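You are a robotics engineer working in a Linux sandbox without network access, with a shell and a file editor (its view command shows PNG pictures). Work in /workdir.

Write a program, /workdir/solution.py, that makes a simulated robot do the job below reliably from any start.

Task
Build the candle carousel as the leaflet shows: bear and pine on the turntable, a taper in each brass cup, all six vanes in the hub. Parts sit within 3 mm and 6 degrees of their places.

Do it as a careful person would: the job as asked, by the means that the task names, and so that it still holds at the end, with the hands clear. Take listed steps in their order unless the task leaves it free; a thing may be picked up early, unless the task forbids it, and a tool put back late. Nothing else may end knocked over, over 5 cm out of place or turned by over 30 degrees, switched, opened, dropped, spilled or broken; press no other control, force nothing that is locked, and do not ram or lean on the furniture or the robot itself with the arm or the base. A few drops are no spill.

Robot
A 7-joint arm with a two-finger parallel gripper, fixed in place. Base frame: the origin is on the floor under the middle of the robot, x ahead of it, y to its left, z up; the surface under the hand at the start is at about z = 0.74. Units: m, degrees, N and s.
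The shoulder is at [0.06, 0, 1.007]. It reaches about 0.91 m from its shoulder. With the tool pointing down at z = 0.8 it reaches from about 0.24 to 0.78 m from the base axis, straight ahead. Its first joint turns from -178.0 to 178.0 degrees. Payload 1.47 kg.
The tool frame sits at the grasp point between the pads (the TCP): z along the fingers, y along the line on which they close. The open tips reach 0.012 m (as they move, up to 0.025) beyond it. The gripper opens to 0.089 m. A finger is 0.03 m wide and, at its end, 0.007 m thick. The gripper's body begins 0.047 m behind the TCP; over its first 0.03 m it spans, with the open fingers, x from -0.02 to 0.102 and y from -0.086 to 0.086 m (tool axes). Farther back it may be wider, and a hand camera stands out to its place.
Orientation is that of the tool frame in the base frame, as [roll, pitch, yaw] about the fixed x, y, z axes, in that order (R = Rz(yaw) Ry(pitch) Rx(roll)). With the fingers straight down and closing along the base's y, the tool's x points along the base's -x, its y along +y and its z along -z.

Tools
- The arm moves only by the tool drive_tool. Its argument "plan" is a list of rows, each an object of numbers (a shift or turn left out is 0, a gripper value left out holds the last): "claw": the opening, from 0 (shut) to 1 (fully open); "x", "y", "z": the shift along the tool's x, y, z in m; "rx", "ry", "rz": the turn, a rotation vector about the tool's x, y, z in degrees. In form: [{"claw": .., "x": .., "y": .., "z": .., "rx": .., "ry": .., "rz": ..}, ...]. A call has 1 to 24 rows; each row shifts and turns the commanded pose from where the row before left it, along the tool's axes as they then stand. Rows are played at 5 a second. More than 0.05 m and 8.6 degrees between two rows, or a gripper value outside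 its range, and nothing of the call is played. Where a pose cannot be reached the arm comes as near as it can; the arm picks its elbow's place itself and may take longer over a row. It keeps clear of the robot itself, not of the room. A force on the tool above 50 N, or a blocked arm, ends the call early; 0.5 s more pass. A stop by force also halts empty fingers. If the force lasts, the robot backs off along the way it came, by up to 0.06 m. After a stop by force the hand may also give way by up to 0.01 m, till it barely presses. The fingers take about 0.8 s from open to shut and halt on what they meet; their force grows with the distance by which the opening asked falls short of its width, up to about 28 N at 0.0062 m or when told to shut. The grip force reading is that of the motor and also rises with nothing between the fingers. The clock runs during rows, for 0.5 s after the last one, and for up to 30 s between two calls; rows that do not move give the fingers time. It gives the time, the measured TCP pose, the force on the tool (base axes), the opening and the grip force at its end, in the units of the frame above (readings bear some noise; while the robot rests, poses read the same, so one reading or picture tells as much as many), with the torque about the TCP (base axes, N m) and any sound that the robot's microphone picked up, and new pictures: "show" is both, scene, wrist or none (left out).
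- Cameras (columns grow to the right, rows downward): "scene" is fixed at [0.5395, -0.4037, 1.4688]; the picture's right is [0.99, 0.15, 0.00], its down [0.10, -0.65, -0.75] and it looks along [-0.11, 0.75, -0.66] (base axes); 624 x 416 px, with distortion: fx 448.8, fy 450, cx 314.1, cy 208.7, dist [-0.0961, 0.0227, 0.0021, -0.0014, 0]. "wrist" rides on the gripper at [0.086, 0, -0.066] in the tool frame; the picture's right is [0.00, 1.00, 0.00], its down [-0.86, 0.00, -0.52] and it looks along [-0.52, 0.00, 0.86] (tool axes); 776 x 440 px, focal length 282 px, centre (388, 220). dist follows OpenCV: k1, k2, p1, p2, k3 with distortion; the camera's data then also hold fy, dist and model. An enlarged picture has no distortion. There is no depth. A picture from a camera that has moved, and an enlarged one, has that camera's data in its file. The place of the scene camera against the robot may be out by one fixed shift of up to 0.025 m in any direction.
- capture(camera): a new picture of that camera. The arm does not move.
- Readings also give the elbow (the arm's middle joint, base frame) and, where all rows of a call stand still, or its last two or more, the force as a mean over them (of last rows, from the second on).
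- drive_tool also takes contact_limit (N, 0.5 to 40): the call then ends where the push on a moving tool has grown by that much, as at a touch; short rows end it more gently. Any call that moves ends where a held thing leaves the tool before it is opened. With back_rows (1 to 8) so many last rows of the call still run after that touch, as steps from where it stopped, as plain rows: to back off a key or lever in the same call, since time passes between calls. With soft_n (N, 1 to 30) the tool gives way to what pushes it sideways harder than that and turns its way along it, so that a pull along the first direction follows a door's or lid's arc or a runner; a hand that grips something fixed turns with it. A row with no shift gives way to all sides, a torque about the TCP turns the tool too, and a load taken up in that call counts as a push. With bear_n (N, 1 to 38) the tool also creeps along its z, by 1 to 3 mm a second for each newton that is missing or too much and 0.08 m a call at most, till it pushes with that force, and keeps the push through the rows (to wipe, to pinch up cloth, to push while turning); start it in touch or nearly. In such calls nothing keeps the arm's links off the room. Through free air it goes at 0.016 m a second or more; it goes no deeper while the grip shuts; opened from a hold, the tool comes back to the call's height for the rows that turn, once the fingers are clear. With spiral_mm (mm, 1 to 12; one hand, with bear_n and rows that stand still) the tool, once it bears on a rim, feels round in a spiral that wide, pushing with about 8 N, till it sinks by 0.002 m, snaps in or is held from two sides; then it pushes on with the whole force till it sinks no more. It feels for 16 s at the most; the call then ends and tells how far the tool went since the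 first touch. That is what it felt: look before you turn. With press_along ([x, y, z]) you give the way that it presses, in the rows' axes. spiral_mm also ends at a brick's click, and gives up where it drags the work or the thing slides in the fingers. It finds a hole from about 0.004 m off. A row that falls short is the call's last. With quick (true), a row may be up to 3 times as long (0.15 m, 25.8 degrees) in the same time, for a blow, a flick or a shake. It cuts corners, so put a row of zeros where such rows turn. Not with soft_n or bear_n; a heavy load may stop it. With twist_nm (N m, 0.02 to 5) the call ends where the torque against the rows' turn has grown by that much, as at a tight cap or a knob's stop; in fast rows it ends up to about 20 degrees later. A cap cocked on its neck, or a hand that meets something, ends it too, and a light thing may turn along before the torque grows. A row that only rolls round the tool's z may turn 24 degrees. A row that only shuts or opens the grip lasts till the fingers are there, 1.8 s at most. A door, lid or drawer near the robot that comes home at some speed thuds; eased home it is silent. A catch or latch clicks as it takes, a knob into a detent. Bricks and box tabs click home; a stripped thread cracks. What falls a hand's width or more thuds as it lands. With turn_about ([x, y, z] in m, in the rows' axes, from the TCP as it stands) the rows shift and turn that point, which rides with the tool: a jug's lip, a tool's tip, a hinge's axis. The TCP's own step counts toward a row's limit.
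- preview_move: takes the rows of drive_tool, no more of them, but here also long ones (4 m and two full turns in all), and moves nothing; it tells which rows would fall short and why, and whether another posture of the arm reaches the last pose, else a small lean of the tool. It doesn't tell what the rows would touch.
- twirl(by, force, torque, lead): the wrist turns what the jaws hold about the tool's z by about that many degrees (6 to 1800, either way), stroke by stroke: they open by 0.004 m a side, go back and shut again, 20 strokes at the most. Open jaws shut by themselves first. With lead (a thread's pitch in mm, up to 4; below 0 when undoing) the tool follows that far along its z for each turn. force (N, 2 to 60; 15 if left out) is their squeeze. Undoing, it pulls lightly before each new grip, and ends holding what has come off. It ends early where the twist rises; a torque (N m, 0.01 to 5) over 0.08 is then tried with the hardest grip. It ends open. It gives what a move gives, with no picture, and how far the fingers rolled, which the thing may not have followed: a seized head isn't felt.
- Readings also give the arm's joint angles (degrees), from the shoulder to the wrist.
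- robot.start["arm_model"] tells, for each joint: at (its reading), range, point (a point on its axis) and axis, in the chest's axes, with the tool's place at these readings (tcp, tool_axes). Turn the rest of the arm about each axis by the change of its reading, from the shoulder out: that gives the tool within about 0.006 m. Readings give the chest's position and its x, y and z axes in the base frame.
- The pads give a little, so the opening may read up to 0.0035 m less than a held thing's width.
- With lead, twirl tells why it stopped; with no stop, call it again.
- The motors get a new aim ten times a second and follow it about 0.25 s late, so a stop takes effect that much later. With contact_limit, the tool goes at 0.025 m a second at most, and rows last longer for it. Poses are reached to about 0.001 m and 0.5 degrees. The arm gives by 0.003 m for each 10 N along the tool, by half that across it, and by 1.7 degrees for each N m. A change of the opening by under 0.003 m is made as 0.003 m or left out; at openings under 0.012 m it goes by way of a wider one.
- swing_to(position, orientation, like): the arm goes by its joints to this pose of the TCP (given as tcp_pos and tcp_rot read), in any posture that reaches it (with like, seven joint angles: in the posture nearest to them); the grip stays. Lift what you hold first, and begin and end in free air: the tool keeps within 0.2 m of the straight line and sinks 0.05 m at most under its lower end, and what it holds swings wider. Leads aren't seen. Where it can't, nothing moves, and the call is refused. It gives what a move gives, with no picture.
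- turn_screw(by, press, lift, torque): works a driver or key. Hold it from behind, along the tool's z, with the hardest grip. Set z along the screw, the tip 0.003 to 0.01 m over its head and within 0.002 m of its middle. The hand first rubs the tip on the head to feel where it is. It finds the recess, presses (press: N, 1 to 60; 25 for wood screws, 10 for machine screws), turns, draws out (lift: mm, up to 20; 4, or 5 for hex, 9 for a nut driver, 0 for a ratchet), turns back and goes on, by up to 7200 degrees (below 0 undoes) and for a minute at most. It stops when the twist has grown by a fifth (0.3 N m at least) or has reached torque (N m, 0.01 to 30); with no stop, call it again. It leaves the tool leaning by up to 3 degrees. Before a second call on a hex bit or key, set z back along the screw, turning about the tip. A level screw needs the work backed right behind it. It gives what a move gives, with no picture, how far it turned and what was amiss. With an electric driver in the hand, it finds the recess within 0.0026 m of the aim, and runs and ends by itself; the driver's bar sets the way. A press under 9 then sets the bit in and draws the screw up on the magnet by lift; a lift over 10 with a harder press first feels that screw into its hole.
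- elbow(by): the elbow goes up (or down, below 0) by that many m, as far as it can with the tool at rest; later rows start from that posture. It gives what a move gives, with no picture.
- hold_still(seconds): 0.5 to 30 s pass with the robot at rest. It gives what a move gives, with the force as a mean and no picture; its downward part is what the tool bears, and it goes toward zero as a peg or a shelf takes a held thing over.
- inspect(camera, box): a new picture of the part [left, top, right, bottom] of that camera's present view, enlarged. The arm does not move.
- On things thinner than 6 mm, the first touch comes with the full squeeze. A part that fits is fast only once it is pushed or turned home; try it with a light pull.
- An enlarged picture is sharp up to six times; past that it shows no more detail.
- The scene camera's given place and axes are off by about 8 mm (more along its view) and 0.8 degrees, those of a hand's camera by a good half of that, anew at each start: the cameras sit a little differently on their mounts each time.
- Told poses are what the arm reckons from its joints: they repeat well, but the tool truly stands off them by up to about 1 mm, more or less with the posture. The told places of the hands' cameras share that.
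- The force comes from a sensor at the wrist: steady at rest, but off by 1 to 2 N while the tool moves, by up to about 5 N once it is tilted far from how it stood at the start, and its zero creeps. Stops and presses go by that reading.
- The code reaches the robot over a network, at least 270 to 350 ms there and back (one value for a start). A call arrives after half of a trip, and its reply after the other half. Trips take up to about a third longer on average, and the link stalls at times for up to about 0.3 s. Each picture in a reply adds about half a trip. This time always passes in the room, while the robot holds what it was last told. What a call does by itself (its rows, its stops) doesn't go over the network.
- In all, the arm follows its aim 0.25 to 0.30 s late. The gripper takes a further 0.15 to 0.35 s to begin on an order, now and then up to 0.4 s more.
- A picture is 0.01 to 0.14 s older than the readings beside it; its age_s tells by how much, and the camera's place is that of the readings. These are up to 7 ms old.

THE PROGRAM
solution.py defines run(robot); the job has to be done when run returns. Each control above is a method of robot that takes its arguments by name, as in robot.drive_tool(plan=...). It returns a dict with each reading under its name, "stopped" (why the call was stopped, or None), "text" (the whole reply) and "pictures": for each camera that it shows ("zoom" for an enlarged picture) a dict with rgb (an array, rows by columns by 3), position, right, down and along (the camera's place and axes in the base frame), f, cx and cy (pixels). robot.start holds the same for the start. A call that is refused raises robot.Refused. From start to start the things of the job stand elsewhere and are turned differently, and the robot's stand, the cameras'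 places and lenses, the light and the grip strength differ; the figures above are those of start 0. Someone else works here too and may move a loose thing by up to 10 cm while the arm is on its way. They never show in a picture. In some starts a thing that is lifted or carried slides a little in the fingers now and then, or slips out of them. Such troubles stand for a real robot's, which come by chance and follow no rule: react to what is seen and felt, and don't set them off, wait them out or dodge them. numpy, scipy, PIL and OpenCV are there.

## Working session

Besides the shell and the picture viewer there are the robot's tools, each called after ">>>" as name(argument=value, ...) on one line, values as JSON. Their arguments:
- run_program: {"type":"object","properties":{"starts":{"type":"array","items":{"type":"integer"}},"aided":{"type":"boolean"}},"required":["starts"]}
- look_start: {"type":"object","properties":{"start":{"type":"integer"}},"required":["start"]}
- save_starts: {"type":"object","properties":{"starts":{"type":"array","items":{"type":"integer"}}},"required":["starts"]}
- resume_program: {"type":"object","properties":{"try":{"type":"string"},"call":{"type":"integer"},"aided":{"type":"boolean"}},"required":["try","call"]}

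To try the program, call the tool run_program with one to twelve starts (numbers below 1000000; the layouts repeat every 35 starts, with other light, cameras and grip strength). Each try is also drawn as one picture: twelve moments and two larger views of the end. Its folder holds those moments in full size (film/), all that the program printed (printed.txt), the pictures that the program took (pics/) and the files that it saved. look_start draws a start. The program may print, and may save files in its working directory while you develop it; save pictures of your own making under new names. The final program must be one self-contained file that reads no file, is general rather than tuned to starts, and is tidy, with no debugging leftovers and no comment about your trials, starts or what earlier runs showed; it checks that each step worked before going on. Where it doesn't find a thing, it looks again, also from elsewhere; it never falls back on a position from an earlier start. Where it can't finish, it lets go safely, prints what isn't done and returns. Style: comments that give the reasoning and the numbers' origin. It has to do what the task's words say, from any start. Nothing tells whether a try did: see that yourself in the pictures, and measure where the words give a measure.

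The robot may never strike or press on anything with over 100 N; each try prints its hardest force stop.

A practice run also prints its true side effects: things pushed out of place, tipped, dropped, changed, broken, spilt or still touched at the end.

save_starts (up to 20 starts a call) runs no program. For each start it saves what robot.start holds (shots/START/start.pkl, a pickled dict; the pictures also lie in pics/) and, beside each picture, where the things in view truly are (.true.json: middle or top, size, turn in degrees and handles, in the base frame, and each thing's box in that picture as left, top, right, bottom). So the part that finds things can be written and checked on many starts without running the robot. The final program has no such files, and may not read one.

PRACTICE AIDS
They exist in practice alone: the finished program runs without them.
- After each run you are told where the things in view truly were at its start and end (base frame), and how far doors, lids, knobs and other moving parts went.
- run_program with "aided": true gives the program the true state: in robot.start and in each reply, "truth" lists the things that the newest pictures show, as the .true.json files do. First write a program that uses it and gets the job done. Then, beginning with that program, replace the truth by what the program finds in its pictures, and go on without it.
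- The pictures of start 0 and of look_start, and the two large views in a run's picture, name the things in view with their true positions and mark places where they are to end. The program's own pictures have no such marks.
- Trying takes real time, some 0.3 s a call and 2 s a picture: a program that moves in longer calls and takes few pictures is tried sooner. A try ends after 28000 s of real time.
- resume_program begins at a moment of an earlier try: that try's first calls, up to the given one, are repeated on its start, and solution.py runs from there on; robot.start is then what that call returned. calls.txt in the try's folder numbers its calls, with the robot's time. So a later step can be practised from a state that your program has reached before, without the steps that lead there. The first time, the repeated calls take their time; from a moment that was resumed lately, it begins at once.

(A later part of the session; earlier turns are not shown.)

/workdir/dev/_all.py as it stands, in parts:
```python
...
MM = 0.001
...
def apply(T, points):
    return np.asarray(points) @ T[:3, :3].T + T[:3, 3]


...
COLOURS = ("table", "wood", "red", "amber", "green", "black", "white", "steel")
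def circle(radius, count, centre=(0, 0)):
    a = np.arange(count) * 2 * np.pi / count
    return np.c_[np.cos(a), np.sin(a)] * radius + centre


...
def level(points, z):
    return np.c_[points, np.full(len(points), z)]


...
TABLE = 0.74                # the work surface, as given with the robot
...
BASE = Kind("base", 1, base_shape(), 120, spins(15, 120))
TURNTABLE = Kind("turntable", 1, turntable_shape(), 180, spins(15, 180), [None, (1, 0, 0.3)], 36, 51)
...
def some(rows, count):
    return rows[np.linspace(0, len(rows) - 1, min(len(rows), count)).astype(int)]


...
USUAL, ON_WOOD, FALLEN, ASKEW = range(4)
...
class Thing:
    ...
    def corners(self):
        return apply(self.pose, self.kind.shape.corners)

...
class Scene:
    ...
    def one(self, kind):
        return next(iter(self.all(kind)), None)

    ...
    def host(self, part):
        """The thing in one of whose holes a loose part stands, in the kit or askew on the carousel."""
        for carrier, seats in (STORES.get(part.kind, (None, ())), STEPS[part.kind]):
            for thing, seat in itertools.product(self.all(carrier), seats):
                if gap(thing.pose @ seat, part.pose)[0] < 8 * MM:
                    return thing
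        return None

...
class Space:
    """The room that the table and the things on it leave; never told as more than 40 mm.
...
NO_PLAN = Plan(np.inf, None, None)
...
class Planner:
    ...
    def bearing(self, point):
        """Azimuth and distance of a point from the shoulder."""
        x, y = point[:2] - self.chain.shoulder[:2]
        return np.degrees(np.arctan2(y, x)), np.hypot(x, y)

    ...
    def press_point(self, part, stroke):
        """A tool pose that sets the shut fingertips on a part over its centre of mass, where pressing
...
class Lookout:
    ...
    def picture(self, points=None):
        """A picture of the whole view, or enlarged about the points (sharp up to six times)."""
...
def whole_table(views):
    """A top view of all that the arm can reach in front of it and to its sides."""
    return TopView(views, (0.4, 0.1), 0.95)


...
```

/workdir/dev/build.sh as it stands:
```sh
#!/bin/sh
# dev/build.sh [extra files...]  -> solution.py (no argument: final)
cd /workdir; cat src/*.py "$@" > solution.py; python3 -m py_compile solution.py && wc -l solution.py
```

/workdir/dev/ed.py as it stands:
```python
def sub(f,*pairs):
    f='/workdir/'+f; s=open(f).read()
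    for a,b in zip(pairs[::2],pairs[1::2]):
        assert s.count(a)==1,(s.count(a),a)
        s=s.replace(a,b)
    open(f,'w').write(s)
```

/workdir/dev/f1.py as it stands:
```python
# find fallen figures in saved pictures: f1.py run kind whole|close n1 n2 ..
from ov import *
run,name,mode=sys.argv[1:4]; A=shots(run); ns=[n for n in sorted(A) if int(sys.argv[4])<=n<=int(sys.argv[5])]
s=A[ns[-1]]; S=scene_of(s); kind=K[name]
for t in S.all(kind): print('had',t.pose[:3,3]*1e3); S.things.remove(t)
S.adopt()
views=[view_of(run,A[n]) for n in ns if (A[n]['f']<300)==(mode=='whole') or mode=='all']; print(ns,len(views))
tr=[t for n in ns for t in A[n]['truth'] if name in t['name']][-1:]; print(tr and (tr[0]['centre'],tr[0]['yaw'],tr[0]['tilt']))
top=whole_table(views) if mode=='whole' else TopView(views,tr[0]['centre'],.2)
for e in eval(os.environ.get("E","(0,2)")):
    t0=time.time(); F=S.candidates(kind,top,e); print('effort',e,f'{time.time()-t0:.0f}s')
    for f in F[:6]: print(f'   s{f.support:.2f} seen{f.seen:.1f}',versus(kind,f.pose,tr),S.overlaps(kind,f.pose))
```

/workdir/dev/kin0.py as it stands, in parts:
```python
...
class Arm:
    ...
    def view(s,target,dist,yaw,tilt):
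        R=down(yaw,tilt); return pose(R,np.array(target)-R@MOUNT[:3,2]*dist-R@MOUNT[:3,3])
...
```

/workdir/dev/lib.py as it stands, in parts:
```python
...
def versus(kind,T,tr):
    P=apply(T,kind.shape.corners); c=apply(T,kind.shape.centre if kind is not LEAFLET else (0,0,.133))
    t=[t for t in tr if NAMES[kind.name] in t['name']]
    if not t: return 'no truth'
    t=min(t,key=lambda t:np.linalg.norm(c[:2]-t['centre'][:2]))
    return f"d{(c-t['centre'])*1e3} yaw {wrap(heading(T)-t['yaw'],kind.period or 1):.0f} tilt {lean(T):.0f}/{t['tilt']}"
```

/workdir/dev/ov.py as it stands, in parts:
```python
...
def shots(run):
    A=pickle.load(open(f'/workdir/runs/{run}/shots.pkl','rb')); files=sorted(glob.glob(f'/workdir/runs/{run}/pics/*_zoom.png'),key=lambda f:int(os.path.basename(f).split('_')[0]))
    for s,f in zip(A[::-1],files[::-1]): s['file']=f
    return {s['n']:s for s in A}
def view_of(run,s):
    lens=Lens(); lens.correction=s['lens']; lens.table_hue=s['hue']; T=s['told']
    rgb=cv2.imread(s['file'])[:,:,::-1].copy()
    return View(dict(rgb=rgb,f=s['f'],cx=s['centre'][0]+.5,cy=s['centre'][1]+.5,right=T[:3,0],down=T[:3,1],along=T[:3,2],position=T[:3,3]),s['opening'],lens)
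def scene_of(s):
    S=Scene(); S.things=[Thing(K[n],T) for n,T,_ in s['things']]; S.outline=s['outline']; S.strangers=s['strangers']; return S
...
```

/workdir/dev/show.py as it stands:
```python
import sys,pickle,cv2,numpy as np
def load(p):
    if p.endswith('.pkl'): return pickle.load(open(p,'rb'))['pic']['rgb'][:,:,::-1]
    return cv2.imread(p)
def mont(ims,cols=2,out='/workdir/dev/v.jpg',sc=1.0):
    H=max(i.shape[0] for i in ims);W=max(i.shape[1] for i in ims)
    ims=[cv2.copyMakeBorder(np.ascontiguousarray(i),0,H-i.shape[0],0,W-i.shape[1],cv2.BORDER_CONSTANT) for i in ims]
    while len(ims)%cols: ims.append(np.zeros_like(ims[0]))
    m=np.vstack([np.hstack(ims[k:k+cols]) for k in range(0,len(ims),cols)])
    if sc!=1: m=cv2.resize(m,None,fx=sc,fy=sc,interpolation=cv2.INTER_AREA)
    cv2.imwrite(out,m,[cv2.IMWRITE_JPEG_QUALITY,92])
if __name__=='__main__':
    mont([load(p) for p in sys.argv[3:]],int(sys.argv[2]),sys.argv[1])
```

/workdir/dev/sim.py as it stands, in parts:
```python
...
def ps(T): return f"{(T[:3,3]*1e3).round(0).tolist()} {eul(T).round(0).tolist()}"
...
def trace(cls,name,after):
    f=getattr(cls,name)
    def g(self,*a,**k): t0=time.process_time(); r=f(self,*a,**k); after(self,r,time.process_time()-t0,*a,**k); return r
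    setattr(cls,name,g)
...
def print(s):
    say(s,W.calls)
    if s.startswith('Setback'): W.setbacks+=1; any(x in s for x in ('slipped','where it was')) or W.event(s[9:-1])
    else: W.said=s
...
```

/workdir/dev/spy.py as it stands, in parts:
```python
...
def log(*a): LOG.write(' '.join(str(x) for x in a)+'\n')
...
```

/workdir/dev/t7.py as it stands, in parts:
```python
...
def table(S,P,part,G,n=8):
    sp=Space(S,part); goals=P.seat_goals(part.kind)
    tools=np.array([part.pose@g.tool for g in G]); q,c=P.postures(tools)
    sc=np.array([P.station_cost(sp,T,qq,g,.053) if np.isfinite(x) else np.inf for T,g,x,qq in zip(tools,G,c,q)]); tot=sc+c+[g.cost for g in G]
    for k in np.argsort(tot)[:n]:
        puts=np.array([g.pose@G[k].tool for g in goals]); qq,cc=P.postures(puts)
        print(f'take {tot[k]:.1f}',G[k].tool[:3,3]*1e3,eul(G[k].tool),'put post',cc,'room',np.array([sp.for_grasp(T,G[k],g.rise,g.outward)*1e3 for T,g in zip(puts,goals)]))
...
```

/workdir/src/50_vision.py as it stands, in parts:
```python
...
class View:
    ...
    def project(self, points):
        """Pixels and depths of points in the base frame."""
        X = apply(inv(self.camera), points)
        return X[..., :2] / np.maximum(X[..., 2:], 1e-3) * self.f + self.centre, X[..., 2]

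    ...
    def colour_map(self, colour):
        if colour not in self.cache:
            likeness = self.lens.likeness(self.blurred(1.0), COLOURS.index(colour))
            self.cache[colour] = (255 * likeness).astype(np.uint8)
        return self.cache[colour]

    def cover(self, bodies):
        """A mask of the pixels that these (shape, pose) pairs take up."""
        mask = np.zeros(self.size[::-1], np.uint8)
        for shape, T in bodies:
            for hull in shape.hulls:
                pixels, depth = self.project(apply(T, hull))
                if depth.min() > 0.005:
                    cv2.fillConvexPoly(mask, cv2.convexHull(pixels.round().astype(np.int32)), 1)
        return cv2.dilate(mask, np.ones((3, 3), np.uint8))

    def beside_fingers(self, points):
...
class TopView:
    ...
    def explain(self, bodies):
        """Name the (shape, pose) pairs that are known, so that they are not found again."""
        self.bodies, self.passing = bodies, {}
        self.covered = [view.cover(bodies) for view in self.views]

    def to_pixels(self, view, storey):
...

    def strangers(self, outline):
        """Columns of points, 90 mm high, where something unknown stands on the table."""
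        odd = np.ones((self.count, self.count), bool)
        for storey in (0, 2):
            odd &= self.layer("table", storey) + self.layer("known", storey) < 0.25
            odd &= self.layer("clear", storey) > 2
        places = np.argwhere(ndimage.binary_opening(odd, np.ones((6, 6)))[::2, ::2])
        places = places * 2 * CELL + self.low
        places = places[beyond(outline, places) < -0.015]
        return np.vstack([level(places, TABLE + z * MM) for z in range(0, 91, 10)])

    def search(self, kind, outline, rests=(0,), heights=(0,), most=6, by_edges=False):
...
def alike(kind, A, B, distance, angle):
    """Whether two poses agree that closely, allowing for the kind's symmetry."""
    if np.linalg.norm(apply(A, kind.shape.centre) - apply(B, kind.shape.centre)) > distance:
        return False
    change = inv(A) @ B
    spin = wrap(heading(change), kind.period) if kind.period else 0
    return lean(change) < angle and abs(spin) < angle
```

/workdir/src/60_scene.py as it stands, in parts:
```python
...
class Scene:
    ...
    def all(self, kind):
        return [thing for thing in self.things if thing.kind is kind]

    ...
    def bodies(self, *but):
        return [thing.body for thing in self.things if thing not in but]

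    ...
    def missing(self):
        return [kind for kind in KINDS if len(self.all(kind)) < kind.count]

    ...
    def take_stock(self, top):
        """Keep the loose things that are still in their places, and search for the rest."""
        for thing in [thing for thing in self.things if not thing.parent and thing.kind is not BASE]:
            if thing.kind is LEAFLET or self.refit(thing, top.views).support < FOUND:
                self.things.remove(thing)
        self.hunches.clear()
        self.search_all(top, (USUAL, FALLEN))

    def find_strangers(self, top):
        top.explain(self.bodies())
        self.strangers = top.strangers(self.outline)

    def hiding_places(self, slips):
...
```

View /workdir/dev/v.jpg

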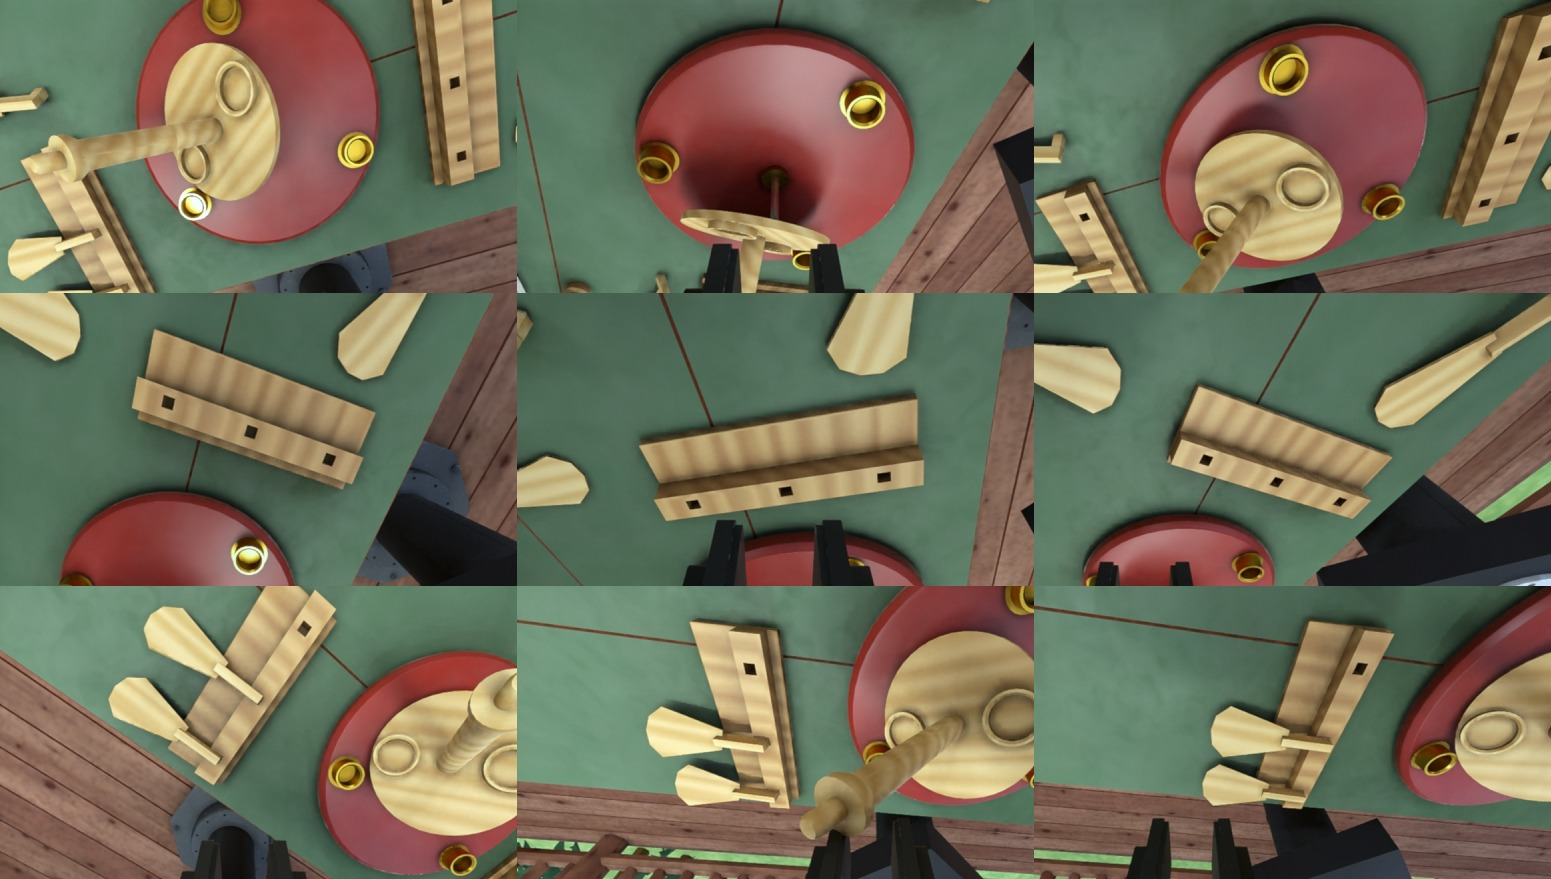

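```bash
cd /workdir && dev/py - <<'EOF'
from ed import sub
sub('src/50_vision.py',
'''    def cover(self, bodies):
        """A mask of the pixels that these (shape, pose) pairs take up."""
        mask = np.zeros(self.size[::-1], np.uint8)
        for shape, T in bodies:
            for hull in shape.hulls:
                pixels, depth = self.project(apply(T, hull))
                if depth.min() > 0.005:
                    cv2.fillConvexPoly(mask, cv2.convexHull(pixels.round().astype(np.int32)), 1)
        return cv2.dilate(mask, np.ones((3, 3), np.uint8))
''',
'''    def cover(self, bodies, but=None):
        """A mask of the pixels that these (shape, pose) pairs take up, but for solids of one colour."""
        mask = np.zeros(self.size[::-1], np.uint8)
        for shape, T in bodies:
            for hull, colour in zip(shape.hulls, shape.hull_colours):
                pixels, depth = self.project(apply(T, hull))
                if depth.min() > 0.005 and COLOURS[colour] != but:
                    cv2.fillConvexPoly(mask, cv2.convexHull(pixels.round().astype(np.int32)), 1)
        return cv2.dilate(mask, np.ones((3, 3), np.uint8))

    def explained(self, bodies):
        """The pixels that the bodies account for: not those where something pale lies on a red one."""
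        pale = np.maximum(self.colour_map("wood"), self.colour_map("amber")) > 127
        return np.where(pale, self.cover(bodies, but="red"), self.cover(bodies))
''',
'''        self.covered = [view.cover(bodies) for view in self.views]
''','''        self.covered = [view.explained(bodies) for view in self.views]
''')
EOF
E="(0,2,3)" dev/py f1.py 022_start204 turntable whole 74 92; E="(2,3)" dev/py f1.py 022_start204 turntable close 94 98;
```

```text
[74, 76, 78, 80, 82, 84, 86, 88, 90, 92] 10
([0.26, 0.452, 0.858], -10.0, 36)
effort 0 2s
   s0.16 seen2.8 d[ 44.5 -62.9 -14.4] yaw -34 tilt 0/36 False
   s0.16 seen2.8 d[ 44.2 -63.  -14.3] yaw -20 tilt 0/36 False
   s0.15 seen2.8 d[ 44.3 -63.1 -14.3] yaw 56 tilt 0/36 False
   s0.15 seen2.8 d[ 44.2 -63.2 -14.3] yaw 41 tilt 0/36 False
   s0.15 seen2.8 d[ 44.2 -63.1 -14.3] yaw 11 tilt 0/36 False
   s0.15 seen2.9 d[ 44.4 -63.  -14.3] yaw -79 tilt 0/36 False
effort 2 15s
   s0.27 seen1.4 d[  88.6  -85.4 -101. ] yaw 44 tilt 116/36 True
   s0.22 seen1.5 d[  59.2 -117.8  -93.3] yaw 75 tilt 110/36 True
   s0.22 seen2.9 d[ 54.1 -53.8  -6.9] yaw -87 tilt 1/36 False
   s0.21 seen2.9 d[ 56.7 -59.4  -8.1] yaw -65 tilt 2/36 False
   s0.18 seen1.9 d[-36.2   3.1 -63.5] yaw -82 tilt 107/36 False
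   s0.16 seen2.8 d[ 44.5 -62.9 -14.4] yaw -34 tilt 0/36 False
effort 3 60s
   s0.43 seen2.6 d[  9.1 -10.5   7.6] yaw -1 tilt 25/36 False
   s0.43 seen2.6 d[  9.3 -10.3  10.9] yaw -3 tilt 24/36 False
   s0.43 seen2.6 d[  9.2 -10.2  11.1] yaw -3 tilt 24/36 False
   s0.42 seen2.6 d[  8.6 -10.    7.4] yaw -1 tilt 26/36 False
   s0.18 seen1.9 d[ 81.8 -19.9 -68.2] yaw -46 tilt 128/36 False
   s0.17 seen2.0 d[  4.  -16.4 -46.8] yaw -63 tilt 130/36 False
[94, 96, 98] 3
([0.26, 0.452, 0.858], -10.0, 36)
effort 2 10s
   s0.18 seen2.6 d[ 32.3 -29.4 -10.3] yaw 7 tilt 1/36 False
   s0.17 seen1.8 d[-13.   20.  -60.8] yaw 78 tilt 109/36 False
   s0.16 seen2.5 d[ 14.8 -73.2  -7.1] yaw -21 tilt 1/36 False
   s0.15 seen2.5 d[ 17.6 -71.8  -7.5] yaw 20 tilt 1/36 False
   s0.15 seen2.6 d[ 20.4 -73.8  -8.2] yaw -50 tilt 3/36 False
   s0.14 seen2.7 d[ 44.1 -63.5 -14.3] yaw 71 tilt 0/36 False
effort 3 34s
   s0.72 seen2.4 d[ 0.3 -1.4 -0. ] yaw 1 tilt 36/36 False
   s0.64 seen2.4 d[ 0.3 -1.4 -0.1] yaw -17 tilt 36/36 False
   s0.41 seen2.5 d[ 3.4 -5.4  1.2] yaw -4 tilt 32/36 False
   s0.24 seen1.5 d[-21.7 -53.4 -80.2] yaw -8 tilt 112/36 False
   s0.20 seen1.4 d[ -2.7 -38.1 -88.1] yaw -60 tilt 107/36 False
   s0.18 seen1.8 d[ 69.1   7.7 -71.6] yaw 32 tilt 130/36 False
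```

```bash
cd /workdir && dev/py - <<'EOF'
from ed import sub
sub('src/50_vision.py',
'''    def strangers(self, outline):
        """Columns of points, 90 mm high, where something unknown stands on the table."""
''','''    def strangers(self, outline, height):
        """Columns of points, of that height, where something unknown stands on the table."""
''',
'''        return np.vstack([level(places, TABLE + z * MM) for z in range(0, 91, 10)])
''','''        return np.vstack([level(places, TABLE + z) for z in np.arange(0, height + MM, 0.01)])
''')
sub('src/60_scene.py',
'''        top.explain(self.bodies())
        self.strangers = top.strangers(self.outline)
''','''        """Mark what is not known. It may be as tall as a taper, or as a turntable perched on the pin."""
        top.explain(self.bodies())
        self.strangers = top.strangers(self.outline, 0.09 if self.all(TURNTABLE) else 0.2)
''')
EOF
cat > dev/reg.py <<'EOF'
# reg.py run.. : the first take_stock of those runs with the present code, against what the run found
from ov import *
for run in sys.argv[1:]:
    A=shots(run); ns=sorted(A); whole=list(itertools.takewhile(lambda n:A[n]['f']<300,ns))
    after=next(A[n] for n in ns if len(A[n]['things'])>3)
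    first=next(A[n] for n in ns if len(A[n]['things'])>3 and n>after['n']+8)
    views=[view_of(run,dict(A[n],lens=after['lens'],hue=after['hue'])) for n in whole]
    old=scene_of(after); S=Scene(); S.outline=old.outline; S.things=old.all(BASE)
    t0=time.time(); top=whole_table(views); S.take_stock(top); S.find_strangers(top)
    lost=[t.kind.name for t in old.things if not any(alike(t.kind,t.pose,u.pose,.008,15) for u in S.all(t.kind))]
    new=[(t.kind.name,(t.centre*1e3).round().tolist()) for t in S.things if not any(alike(t.kind,t.pose,u.pose,.008,15) for u in old.all(t.kind))]
    print(run,len(old.things),len(S.things),'lost',lost,'new',new,'strangers',len(old.strangers)//10,len(S.strangers)//10,'hunch',[(k.name,round(f.support,2)) for k,f in S.hunches.items() if k in S.missing()],f'{time.time()-t0:.0f}s',flush=True)
EOF
cd runs; R=($(ls -d 020_* 021_* 022_*)); cd ..; export OMP_NUM_THREADS=1; (dev/py reg.py ${R[@]:0:18} > dev/a.txt 2>&1 &  dev/py reg.py ${R[@]:18} > dev/b.txt 2>&1; wait); cat dev/a.txt dev/b.txt | cut -c1-200
```

```text
Still running in the background as job /tmp/bash_jobs.1000/31894f35b201 (pid 11377).
```

```bash
cd /workdir && cat dev/a.txt dev/b.txt | cut -c1-200 | sed 's/_start/ /'
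```

```text
020 143 18 18 lost [] new [] strangers 0 0 hunch [] 24s
020 144 17 17 lost [] new [] strangers 53 53 hunch [('vane', np.float64(0.43))] 45s
020 145 18 18 lost [] new [] strangers 0 0 hunch [] 24s
020 146 18 18 lost [] new [] strangers 0 0 hunch [] 20s
020 147 17 17 lost [] new [] strangers 0 0 hunch [('vane', np.float64(0.44))] 39s
020 149 17 17 lost [] new [] strangers 0 0 hunch [('vane', np.float64(0.36))] 45s
020 152 18 18 lost [] new [] strangers 0 0 hunch [] 25s
020 163 16 16 lost [] new [] strangers 44 44 hunch [('vane', np.float64(0.41))] 47s
020 165 17 17 lost [] new [] strangers 32 32 hunch [('vane', np.float64(0.42))] 39s
020 170 17 17 lost [] new [] strangers 15 15 hunch [('vane', np.float64(0.42))] 44s
020 172 18 18 lost [] new [] strangers 0 0 hunch [] 35s
020 173 18 18 lost [] new [] strangers 0 0 hunch [] 24s
021 175 18 18 lost [] new [] strangers 0 0 hunch [] 24s
021 176 18 18 lost [] new [] strangers 0 0 hunch [] 24s
021 177 18 18 lost [] new [] strangers 0 0 hunch [] 28s
021 183 18 18 lost [] new [] strangers 0 0 hunch [] 30s
021 185 18 18 lost [] new [] strangers 0 0 hunch [] 23s
021 186 17 17 lost [] new [] strangers 0 0 hunch [('vane', np.float64(0.51))] 43s
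021 188 18 18 lost [] new [] strangers 0 0 hunch [] 20s
021 189 18 18 lost [] new [] strangers 0 0 hunch [] 26s
021 190 18 18 lost [] new [] strangers 0 0 hunch [] 31s
021 191 18 18 lost [] new [] strangers 0 0 hunch [] 28s
021 192 17 17 lost [] new [] strangers 0 0 hunch [('vane', np.float64(0.49))] 46s
021 193 17 18 lost [] new [('vane', [354.0, 553.0, 748.0])] strangers 52 0 hunch [] 27s
022 194 18 18 lost [] new [] strangers 0 0 hunch [] 19s
022 195 17 17 lost [] new [] strangers 15 15 hunch [('vane', np.float64(0.44))] 34s
022 196 18 18 lost [] new [] strangers 0 0 hunch [] 24s
022 197 17 18 lost [] new [('vane', [229.0, 362.0, 756.0])] strangers 0 0 hunch [] 43s
022 199 18 18 lost [] new [] strangers 1 1 hunch [] 26s
022 201 18 18 lost [] new [] strangers 0 0 hunch [] 26s
022 202 18 18 lost [] new [] strangers 0 0 hunch [] 26s
022 203 15 18 lost [] new [('vane', [96.0, 415.0, 749.0]), ('vane', [446.0, 45.0, 748.0]), ('vane', [223.0, 604.0, 748.0])] strangers 96 0 hunch [] 26s
022 204 18 18 lost [] new [] strangers 0 0 hunch [] 21s
022 206 18 18 lost [] new [] strangers 5 5 hunch [] 26s
022 209 18 18 lost ['vane'] new [('vane', [504.0, 115.0, 751.0])] strangers 0 0 hunch [] 24s
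022 211 18 18 lost [] new [] strangers 0 0 hunch [] 29s
```

```bash
cd /workdir && cat dev/chaos.py; grep -n "def \|^class " dev/sim.py | head -60; grep -n "def drive_tool" -A32 dev/sim.py | cut -c1-190; grep -n "TopView\|hiding\|find_strangers\|take_stock" dev/sim.py | cut -c1-200
```

```text
# ---- development only: let go of parts on the way, to practise the recovery ----
CH=dict(rng=None,takes=0,at=set(),armed=False)
def _took(self,r,x,dt,part,*a):
    if CH['rng'] is None:
        CH['rng']=np.random.default_rng(int(self.arm.robot.start['pictures']['wrist']['rgb'].sum()))
        CH['at']={int(CH['rng'].integers(1,8)),int(CH['rng'].integers(6,16))}; log('CHAOS at takes',CH['at'])
    CH['takes']+=1; CH['armed']=CH['takes'] in CH['at']
trace(Builder,'take',after=_took)
_travel=Planner.travel
def travel(self,goal,station=None):
    if not (CH['armed'] and self.arm.load): return _travel(self,goal,station)
    CH['armed']=False; way=[self.arm.joints,*self.route(self.reach(goal,station)[0][0])]; u=CH['rng'].uniform(.15,1)*(len(way)-1)
    for k in range(1,int(u)+2):
        q=way[k] if k<=u else way[k-1]+(way[k]-way[k-1])*(u-int(u)); self.arm.swing(self.chain.forward(q[None])[0][0],q)
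    L=self.arm.load; b=self.scene.one(BASE).centre
    log(f"PRINT CHAOS drops {L.kind.name} at {(L.centre*1e3).round().tolist()} r_base {np.hypot(*(L.centre-b)[:2])*1e3:.0f} inside {-beyond(self.scene.outline,L.centre[None])[0]*1e3:.0f} t 0 call {STATE['n']}")
    self.arm.grip(self.arm.opening+.008); self.arm.grip(0); self.arm.wait()
    return _travel(self,goal,station)
Planner.travel=travel
6:def ps(T): return f"{(T[:3,3]*1e3).round(0).tolist()} {eul(T).round(0).tolist()}"
7:def say(*a):
9:class World:
11:    def __init__(w,n,trouble):
19:    def pose(w): return w.chain.forward(w.q[None])[0][0]
20:    def event(w,s):
22:    def dump(w):
23:        def flat(S,load): return [(t.kind.name,t.pose,t.parent is not None and t is not load) for t in S.things+[load]*bool(load)]
26:    def reply(w,stopped=None):
30:    def ik(w,T,q):
38:    def check(w,qs,how):
47:    def free(w,t,T):
50:    def meddle(w):
63:    def swing_to(w,position,orientation,like):
69:    def hold_still(w,seconds): return w.reply()
70:    def drive_tool(w,plan,contact_limit=None):
82:    def claw(w,width):
108:    def inspect(w,camera='wrist',box=None):
111:    def truths(w,kind): return w.S.all(kind)+([w.load] if w.load and w.load.kind is kind else [])
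112:def twin(kind,T):
118:def fit(shape,prior,views,sigma=STANDING,reaches=FROM_AFAR,others=(),pivot=None):
125:def colour_share(views,shape,T,others):
127:class TopView:
128:    def __init__(s,views,centre,half): s.views,s.centre,s.half=views,np.array(centre[:2]),half
129:    def explain(s,b): pass
130:    def table_outline(s): return W.S.outline
131:    def strangers(s,o): return np.zeros((0,3))
132:    def search(s,kind,*a,**k): return [(1,t.pose) for t in W.S.all(kind) if abs(t.centre[:2]-s.centre).max()<s.half]
133:def calibrate(lens,shape,T,*a): return T
137:def trace(cls,name,after):
139:    def g(self,*a,**k): t0=time.process_time(); r=f(self,*a,**k); after(self,r,time.process_time()-t0,*a,**k); return r
145:def print(s):
151:def play(n,trouble):
161:def restore(n):
169:def draw(S,extra=(),name='v.jpg'):
70:    def drive_tool(w,plan,contact_limit=None):
71-        assert 1<=len(plan)<=24
72-        if 'claw' in plan[0]: w.claw(plan[0]['claw']*.089); return w.reply()
73-        qs=[]
74-        for r in plan:
75-            s=np.array([r[k] for k in ('x','y','z','rx','ry','rz')]); assert np.linalg.norm(s[:3])<=.05 and np.linalg.norm(s[3:])<=8.6
76-            w.cmd=w.cmd@pose(turn(np.radians(s[3:])),s[:3]); q=w.ik(w.cmd,w.q)
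77-            if abs(q-w.q).max()>.6: w.event('JUMP')
78-            w.q=q; qs.append(q)
79-        w.check(np.array(qs),'rows')
80-        if gap(w.cmd,w.pose)[0]>.002: w.event('SHORT')
81-        return w.reply()
82-    def claw(w,width):
83-        T=w.pose; w.space=None
84-        if w.load and width>w.width:
85-            t=w.load; t.attach(None); w.S.things.append(t); w.load=None
86-            for parent,seat in w.S.open_seats(t.kind):
87-                if t.misfit(parent.pose@seat)[0]<4*MM and t.misfit(parent.pose@seat)[1]<12:
88-                    P=parent.pose@seat; t.put(P@(rot('y',3.5) if t.kind is VANE else rot('z',heading(inv(P)@t.pose)))); t.attach(parent,seat)
89-                    if t.kind is VANE:
90-                        spin=w.rng.normal(0,2)+w.rng.uniform(-40,40)*(w.rng.random()<.1*w.trouble)
91-                        parent.local=parent.seat@rot('z',heading(parent.local)+spin*(w.rng.random()<.5))@tipping([v.seat for v in w.S.children(parent)])
92-                    break
93-            else:
94-                say('   put down',ps(t.pose),[np.round(t.misfit(a.pose@b),4) for a,b in w.S.open_seats(t.kind)][:1]); w.relays+=1; rest=max(t.kind.rests,key=lambda R:R[2,:3]@t.pose[2,:3])
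95-                t.put(shift(*(t.centre-apply(rest,t.kind.shape.centre))[:2],TABLE)@rest)
96-        elif width<w.width and not w.load:
97-            for t in w.S.things:
98-                P=apply(inv(T),t.cloud); tip=fingertip(w.width); P=P[(abs(P[:,0])<.015)&(P[:,2]<tip-.0003)&(P[:,2]>tip-.04)&(abs(P[:,1])<w.width/2)]
99-                if len(P) and np.ptp(P[:,1])>width:
100-                    if t.parent or t.kind not in STEPS: w.event('GRIPPED '+t.kind.name)
101-                    hold=inv(t.pose)@T; width=np.ptp(P[:,1])
102-                    if t.kind is VANE and abs(hold[0,1])<.5:
127:class TopView:
150:for _n in ('fit','colour_share','TopView','calibrate','print'): setattr(lib,_n,globals()[_n])
```

```bash
cd /workdir && sed -i 's/def drive_tool(w,plan,contact_limit=None)/def drive_tool(w,plan,**k)/; s/def strangers(s,o)/def strangers(s,o,h)/' dev/sim.py && cat > dev/dragtest.py <<'EOF'


# ---- development only: drag each dropped part once, needed or not ----
DR=dict(seen=None,slips=0,force=False)
def _studied(self,r,x,dt,thing):
    new=DR['seen'] is not None and not any(k is thing.kind and np.linalg.norm(thing.centre-c)<.015 for k,c in DR['seen'])
    if new and not thing.parent and len(self.arm.slips)>DR['slips'] and not self.scene.host(thing):
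        DR['slips']=len(self.arm.slips); DR['force']=True
trace(Lookout,'study',after=_studied)
trace(Builder,'take',lambda s,*a:DR.update(seen=[(t.kind,t.centre) for t in s.scene.things if t is not a[0]]))
_plan=Planner.plan
def plan(self,part,*a,**k):
    P=_plan(self,part,*a,**k)
    if DR['force']:
        DR['force']=False; s=self.stroke(part)
        if s is not None and self.press_point(part,s) is not None: log('PRINT FORCED drag t 0 call',STATE['n']); return NO_PLAN
        log('PRINT no drag',s is not None,'t 0 call',STATE['n'])
    return P
Planner.plan=plan
_stroke=Planner.stroke
def stroke(self,part):
    s=_stroke(self,part)
    if s is not None: return s
    sp=Space(self.scene,part); pts=some(part.cloud,200)
    ok=[o for o in level(circle(.045,7),0) if min(sp.tree.query(pts+u*o)[0].min() for u in (.3,.6,1))>.01 and part.corners[:,2].min()<TABLE+.004]
    return min(ok,key=lambda o:abs(self.bearing(part.centre+o)[1]-.48)) if ok else None
Planner.stroke=stroke
trace(Planner,'press_point',after=lambda s,T,x,dt,part,st:log(f"  press_point {part.kind.name} {ps(part.pose)} stroke {st*1e3} tool {T is not None and ps(T)} {dt:.0f}s"))
trace(Builder,'drag',lambda s,p,v:log('  DRAG',versus(p.kind,p.pose)),lambda s,r,x,dt,p,v:(s.lookout.picture(p.corners),log('  DRAGGED',versus(p.kind,p.pose))))
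EOF
cat dev/lib.py | head -20 | cut -c1-160; export OMP_NUM_THREADS=1; (dev/py sim.py 0 5 > dev/a.txt 2>&1 & dev/py sim.py -t 1 12 33 > dev/b.txt 2>&1; wait); cat dev/a.txt dev/b.txt | cut -c1-220
```

```text
import glob,os
_src=''.join(open(f).read() for f in sorted(glob.glob('/workdir/src/*.py')))
open('/workdir/dev/_all.py','w').write(_src)
exec(compile(_src,'/workdir/dev/_all.py','exec'))
import pickle,time,sys,json
sys.path.insert(0,'/workdir/dev')
from show import mont
np.set_printoptions(precision=1,suppress=True,linewidth=170)
def overlay(v,bodies,im=None,others=()):
    im=v.rgb[:,:,::-1].copy() if im is None else im
    for sh,T in bodies:
        e=Edges(sh,T,v,0.001,others)
        if e.count:
            for p,s in zip(e.pixels,e.outline): cv2.circle(im,(int(p[0]*16),int(p[1]*16)),12,(255,0,255) if s else (255,255,0),-1,cv2.LINE_AA,4)
    return im
def eul(T): return Rotation.from_matrix(T[:3,:3]).as_euler('xyz',degrees=True)
NAMES={'base':'base','turntable':'turntable','bear':'bear','pine':'pine','taper':'taper','hub':'hub','vane':'carousel vane','candle block':'block','vane holder'
def versus(kind,T,tr):
    P=apply(T,kind.shape.corners); c=apply(T,kind.shape.centre if kind is not LEAFLET else (0,0,.133))
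    t=[t for t in tr if NAMES[kind.name] in t['name']]
0 OK calls508 pics167 relays1 mv0 sl0 sb0 q2:-27 129s
5 OK calls588 pics185 relays3 mv0 sl0 sb0 q2:-22 174s
12 OK calls611 pics203 relays4 mv2 sl0 sb1 q2:-49 240s
33 OK calls682 pics230 relays3 mv2 sl2 sb3 q2:-41 151s
```

```bash
cd /workdir && cp -r src dev/src_023 && dev/build.sh dev/spy.py dev/chaos.py dev/dragtest.py
```

```text
2876 solution.py
```

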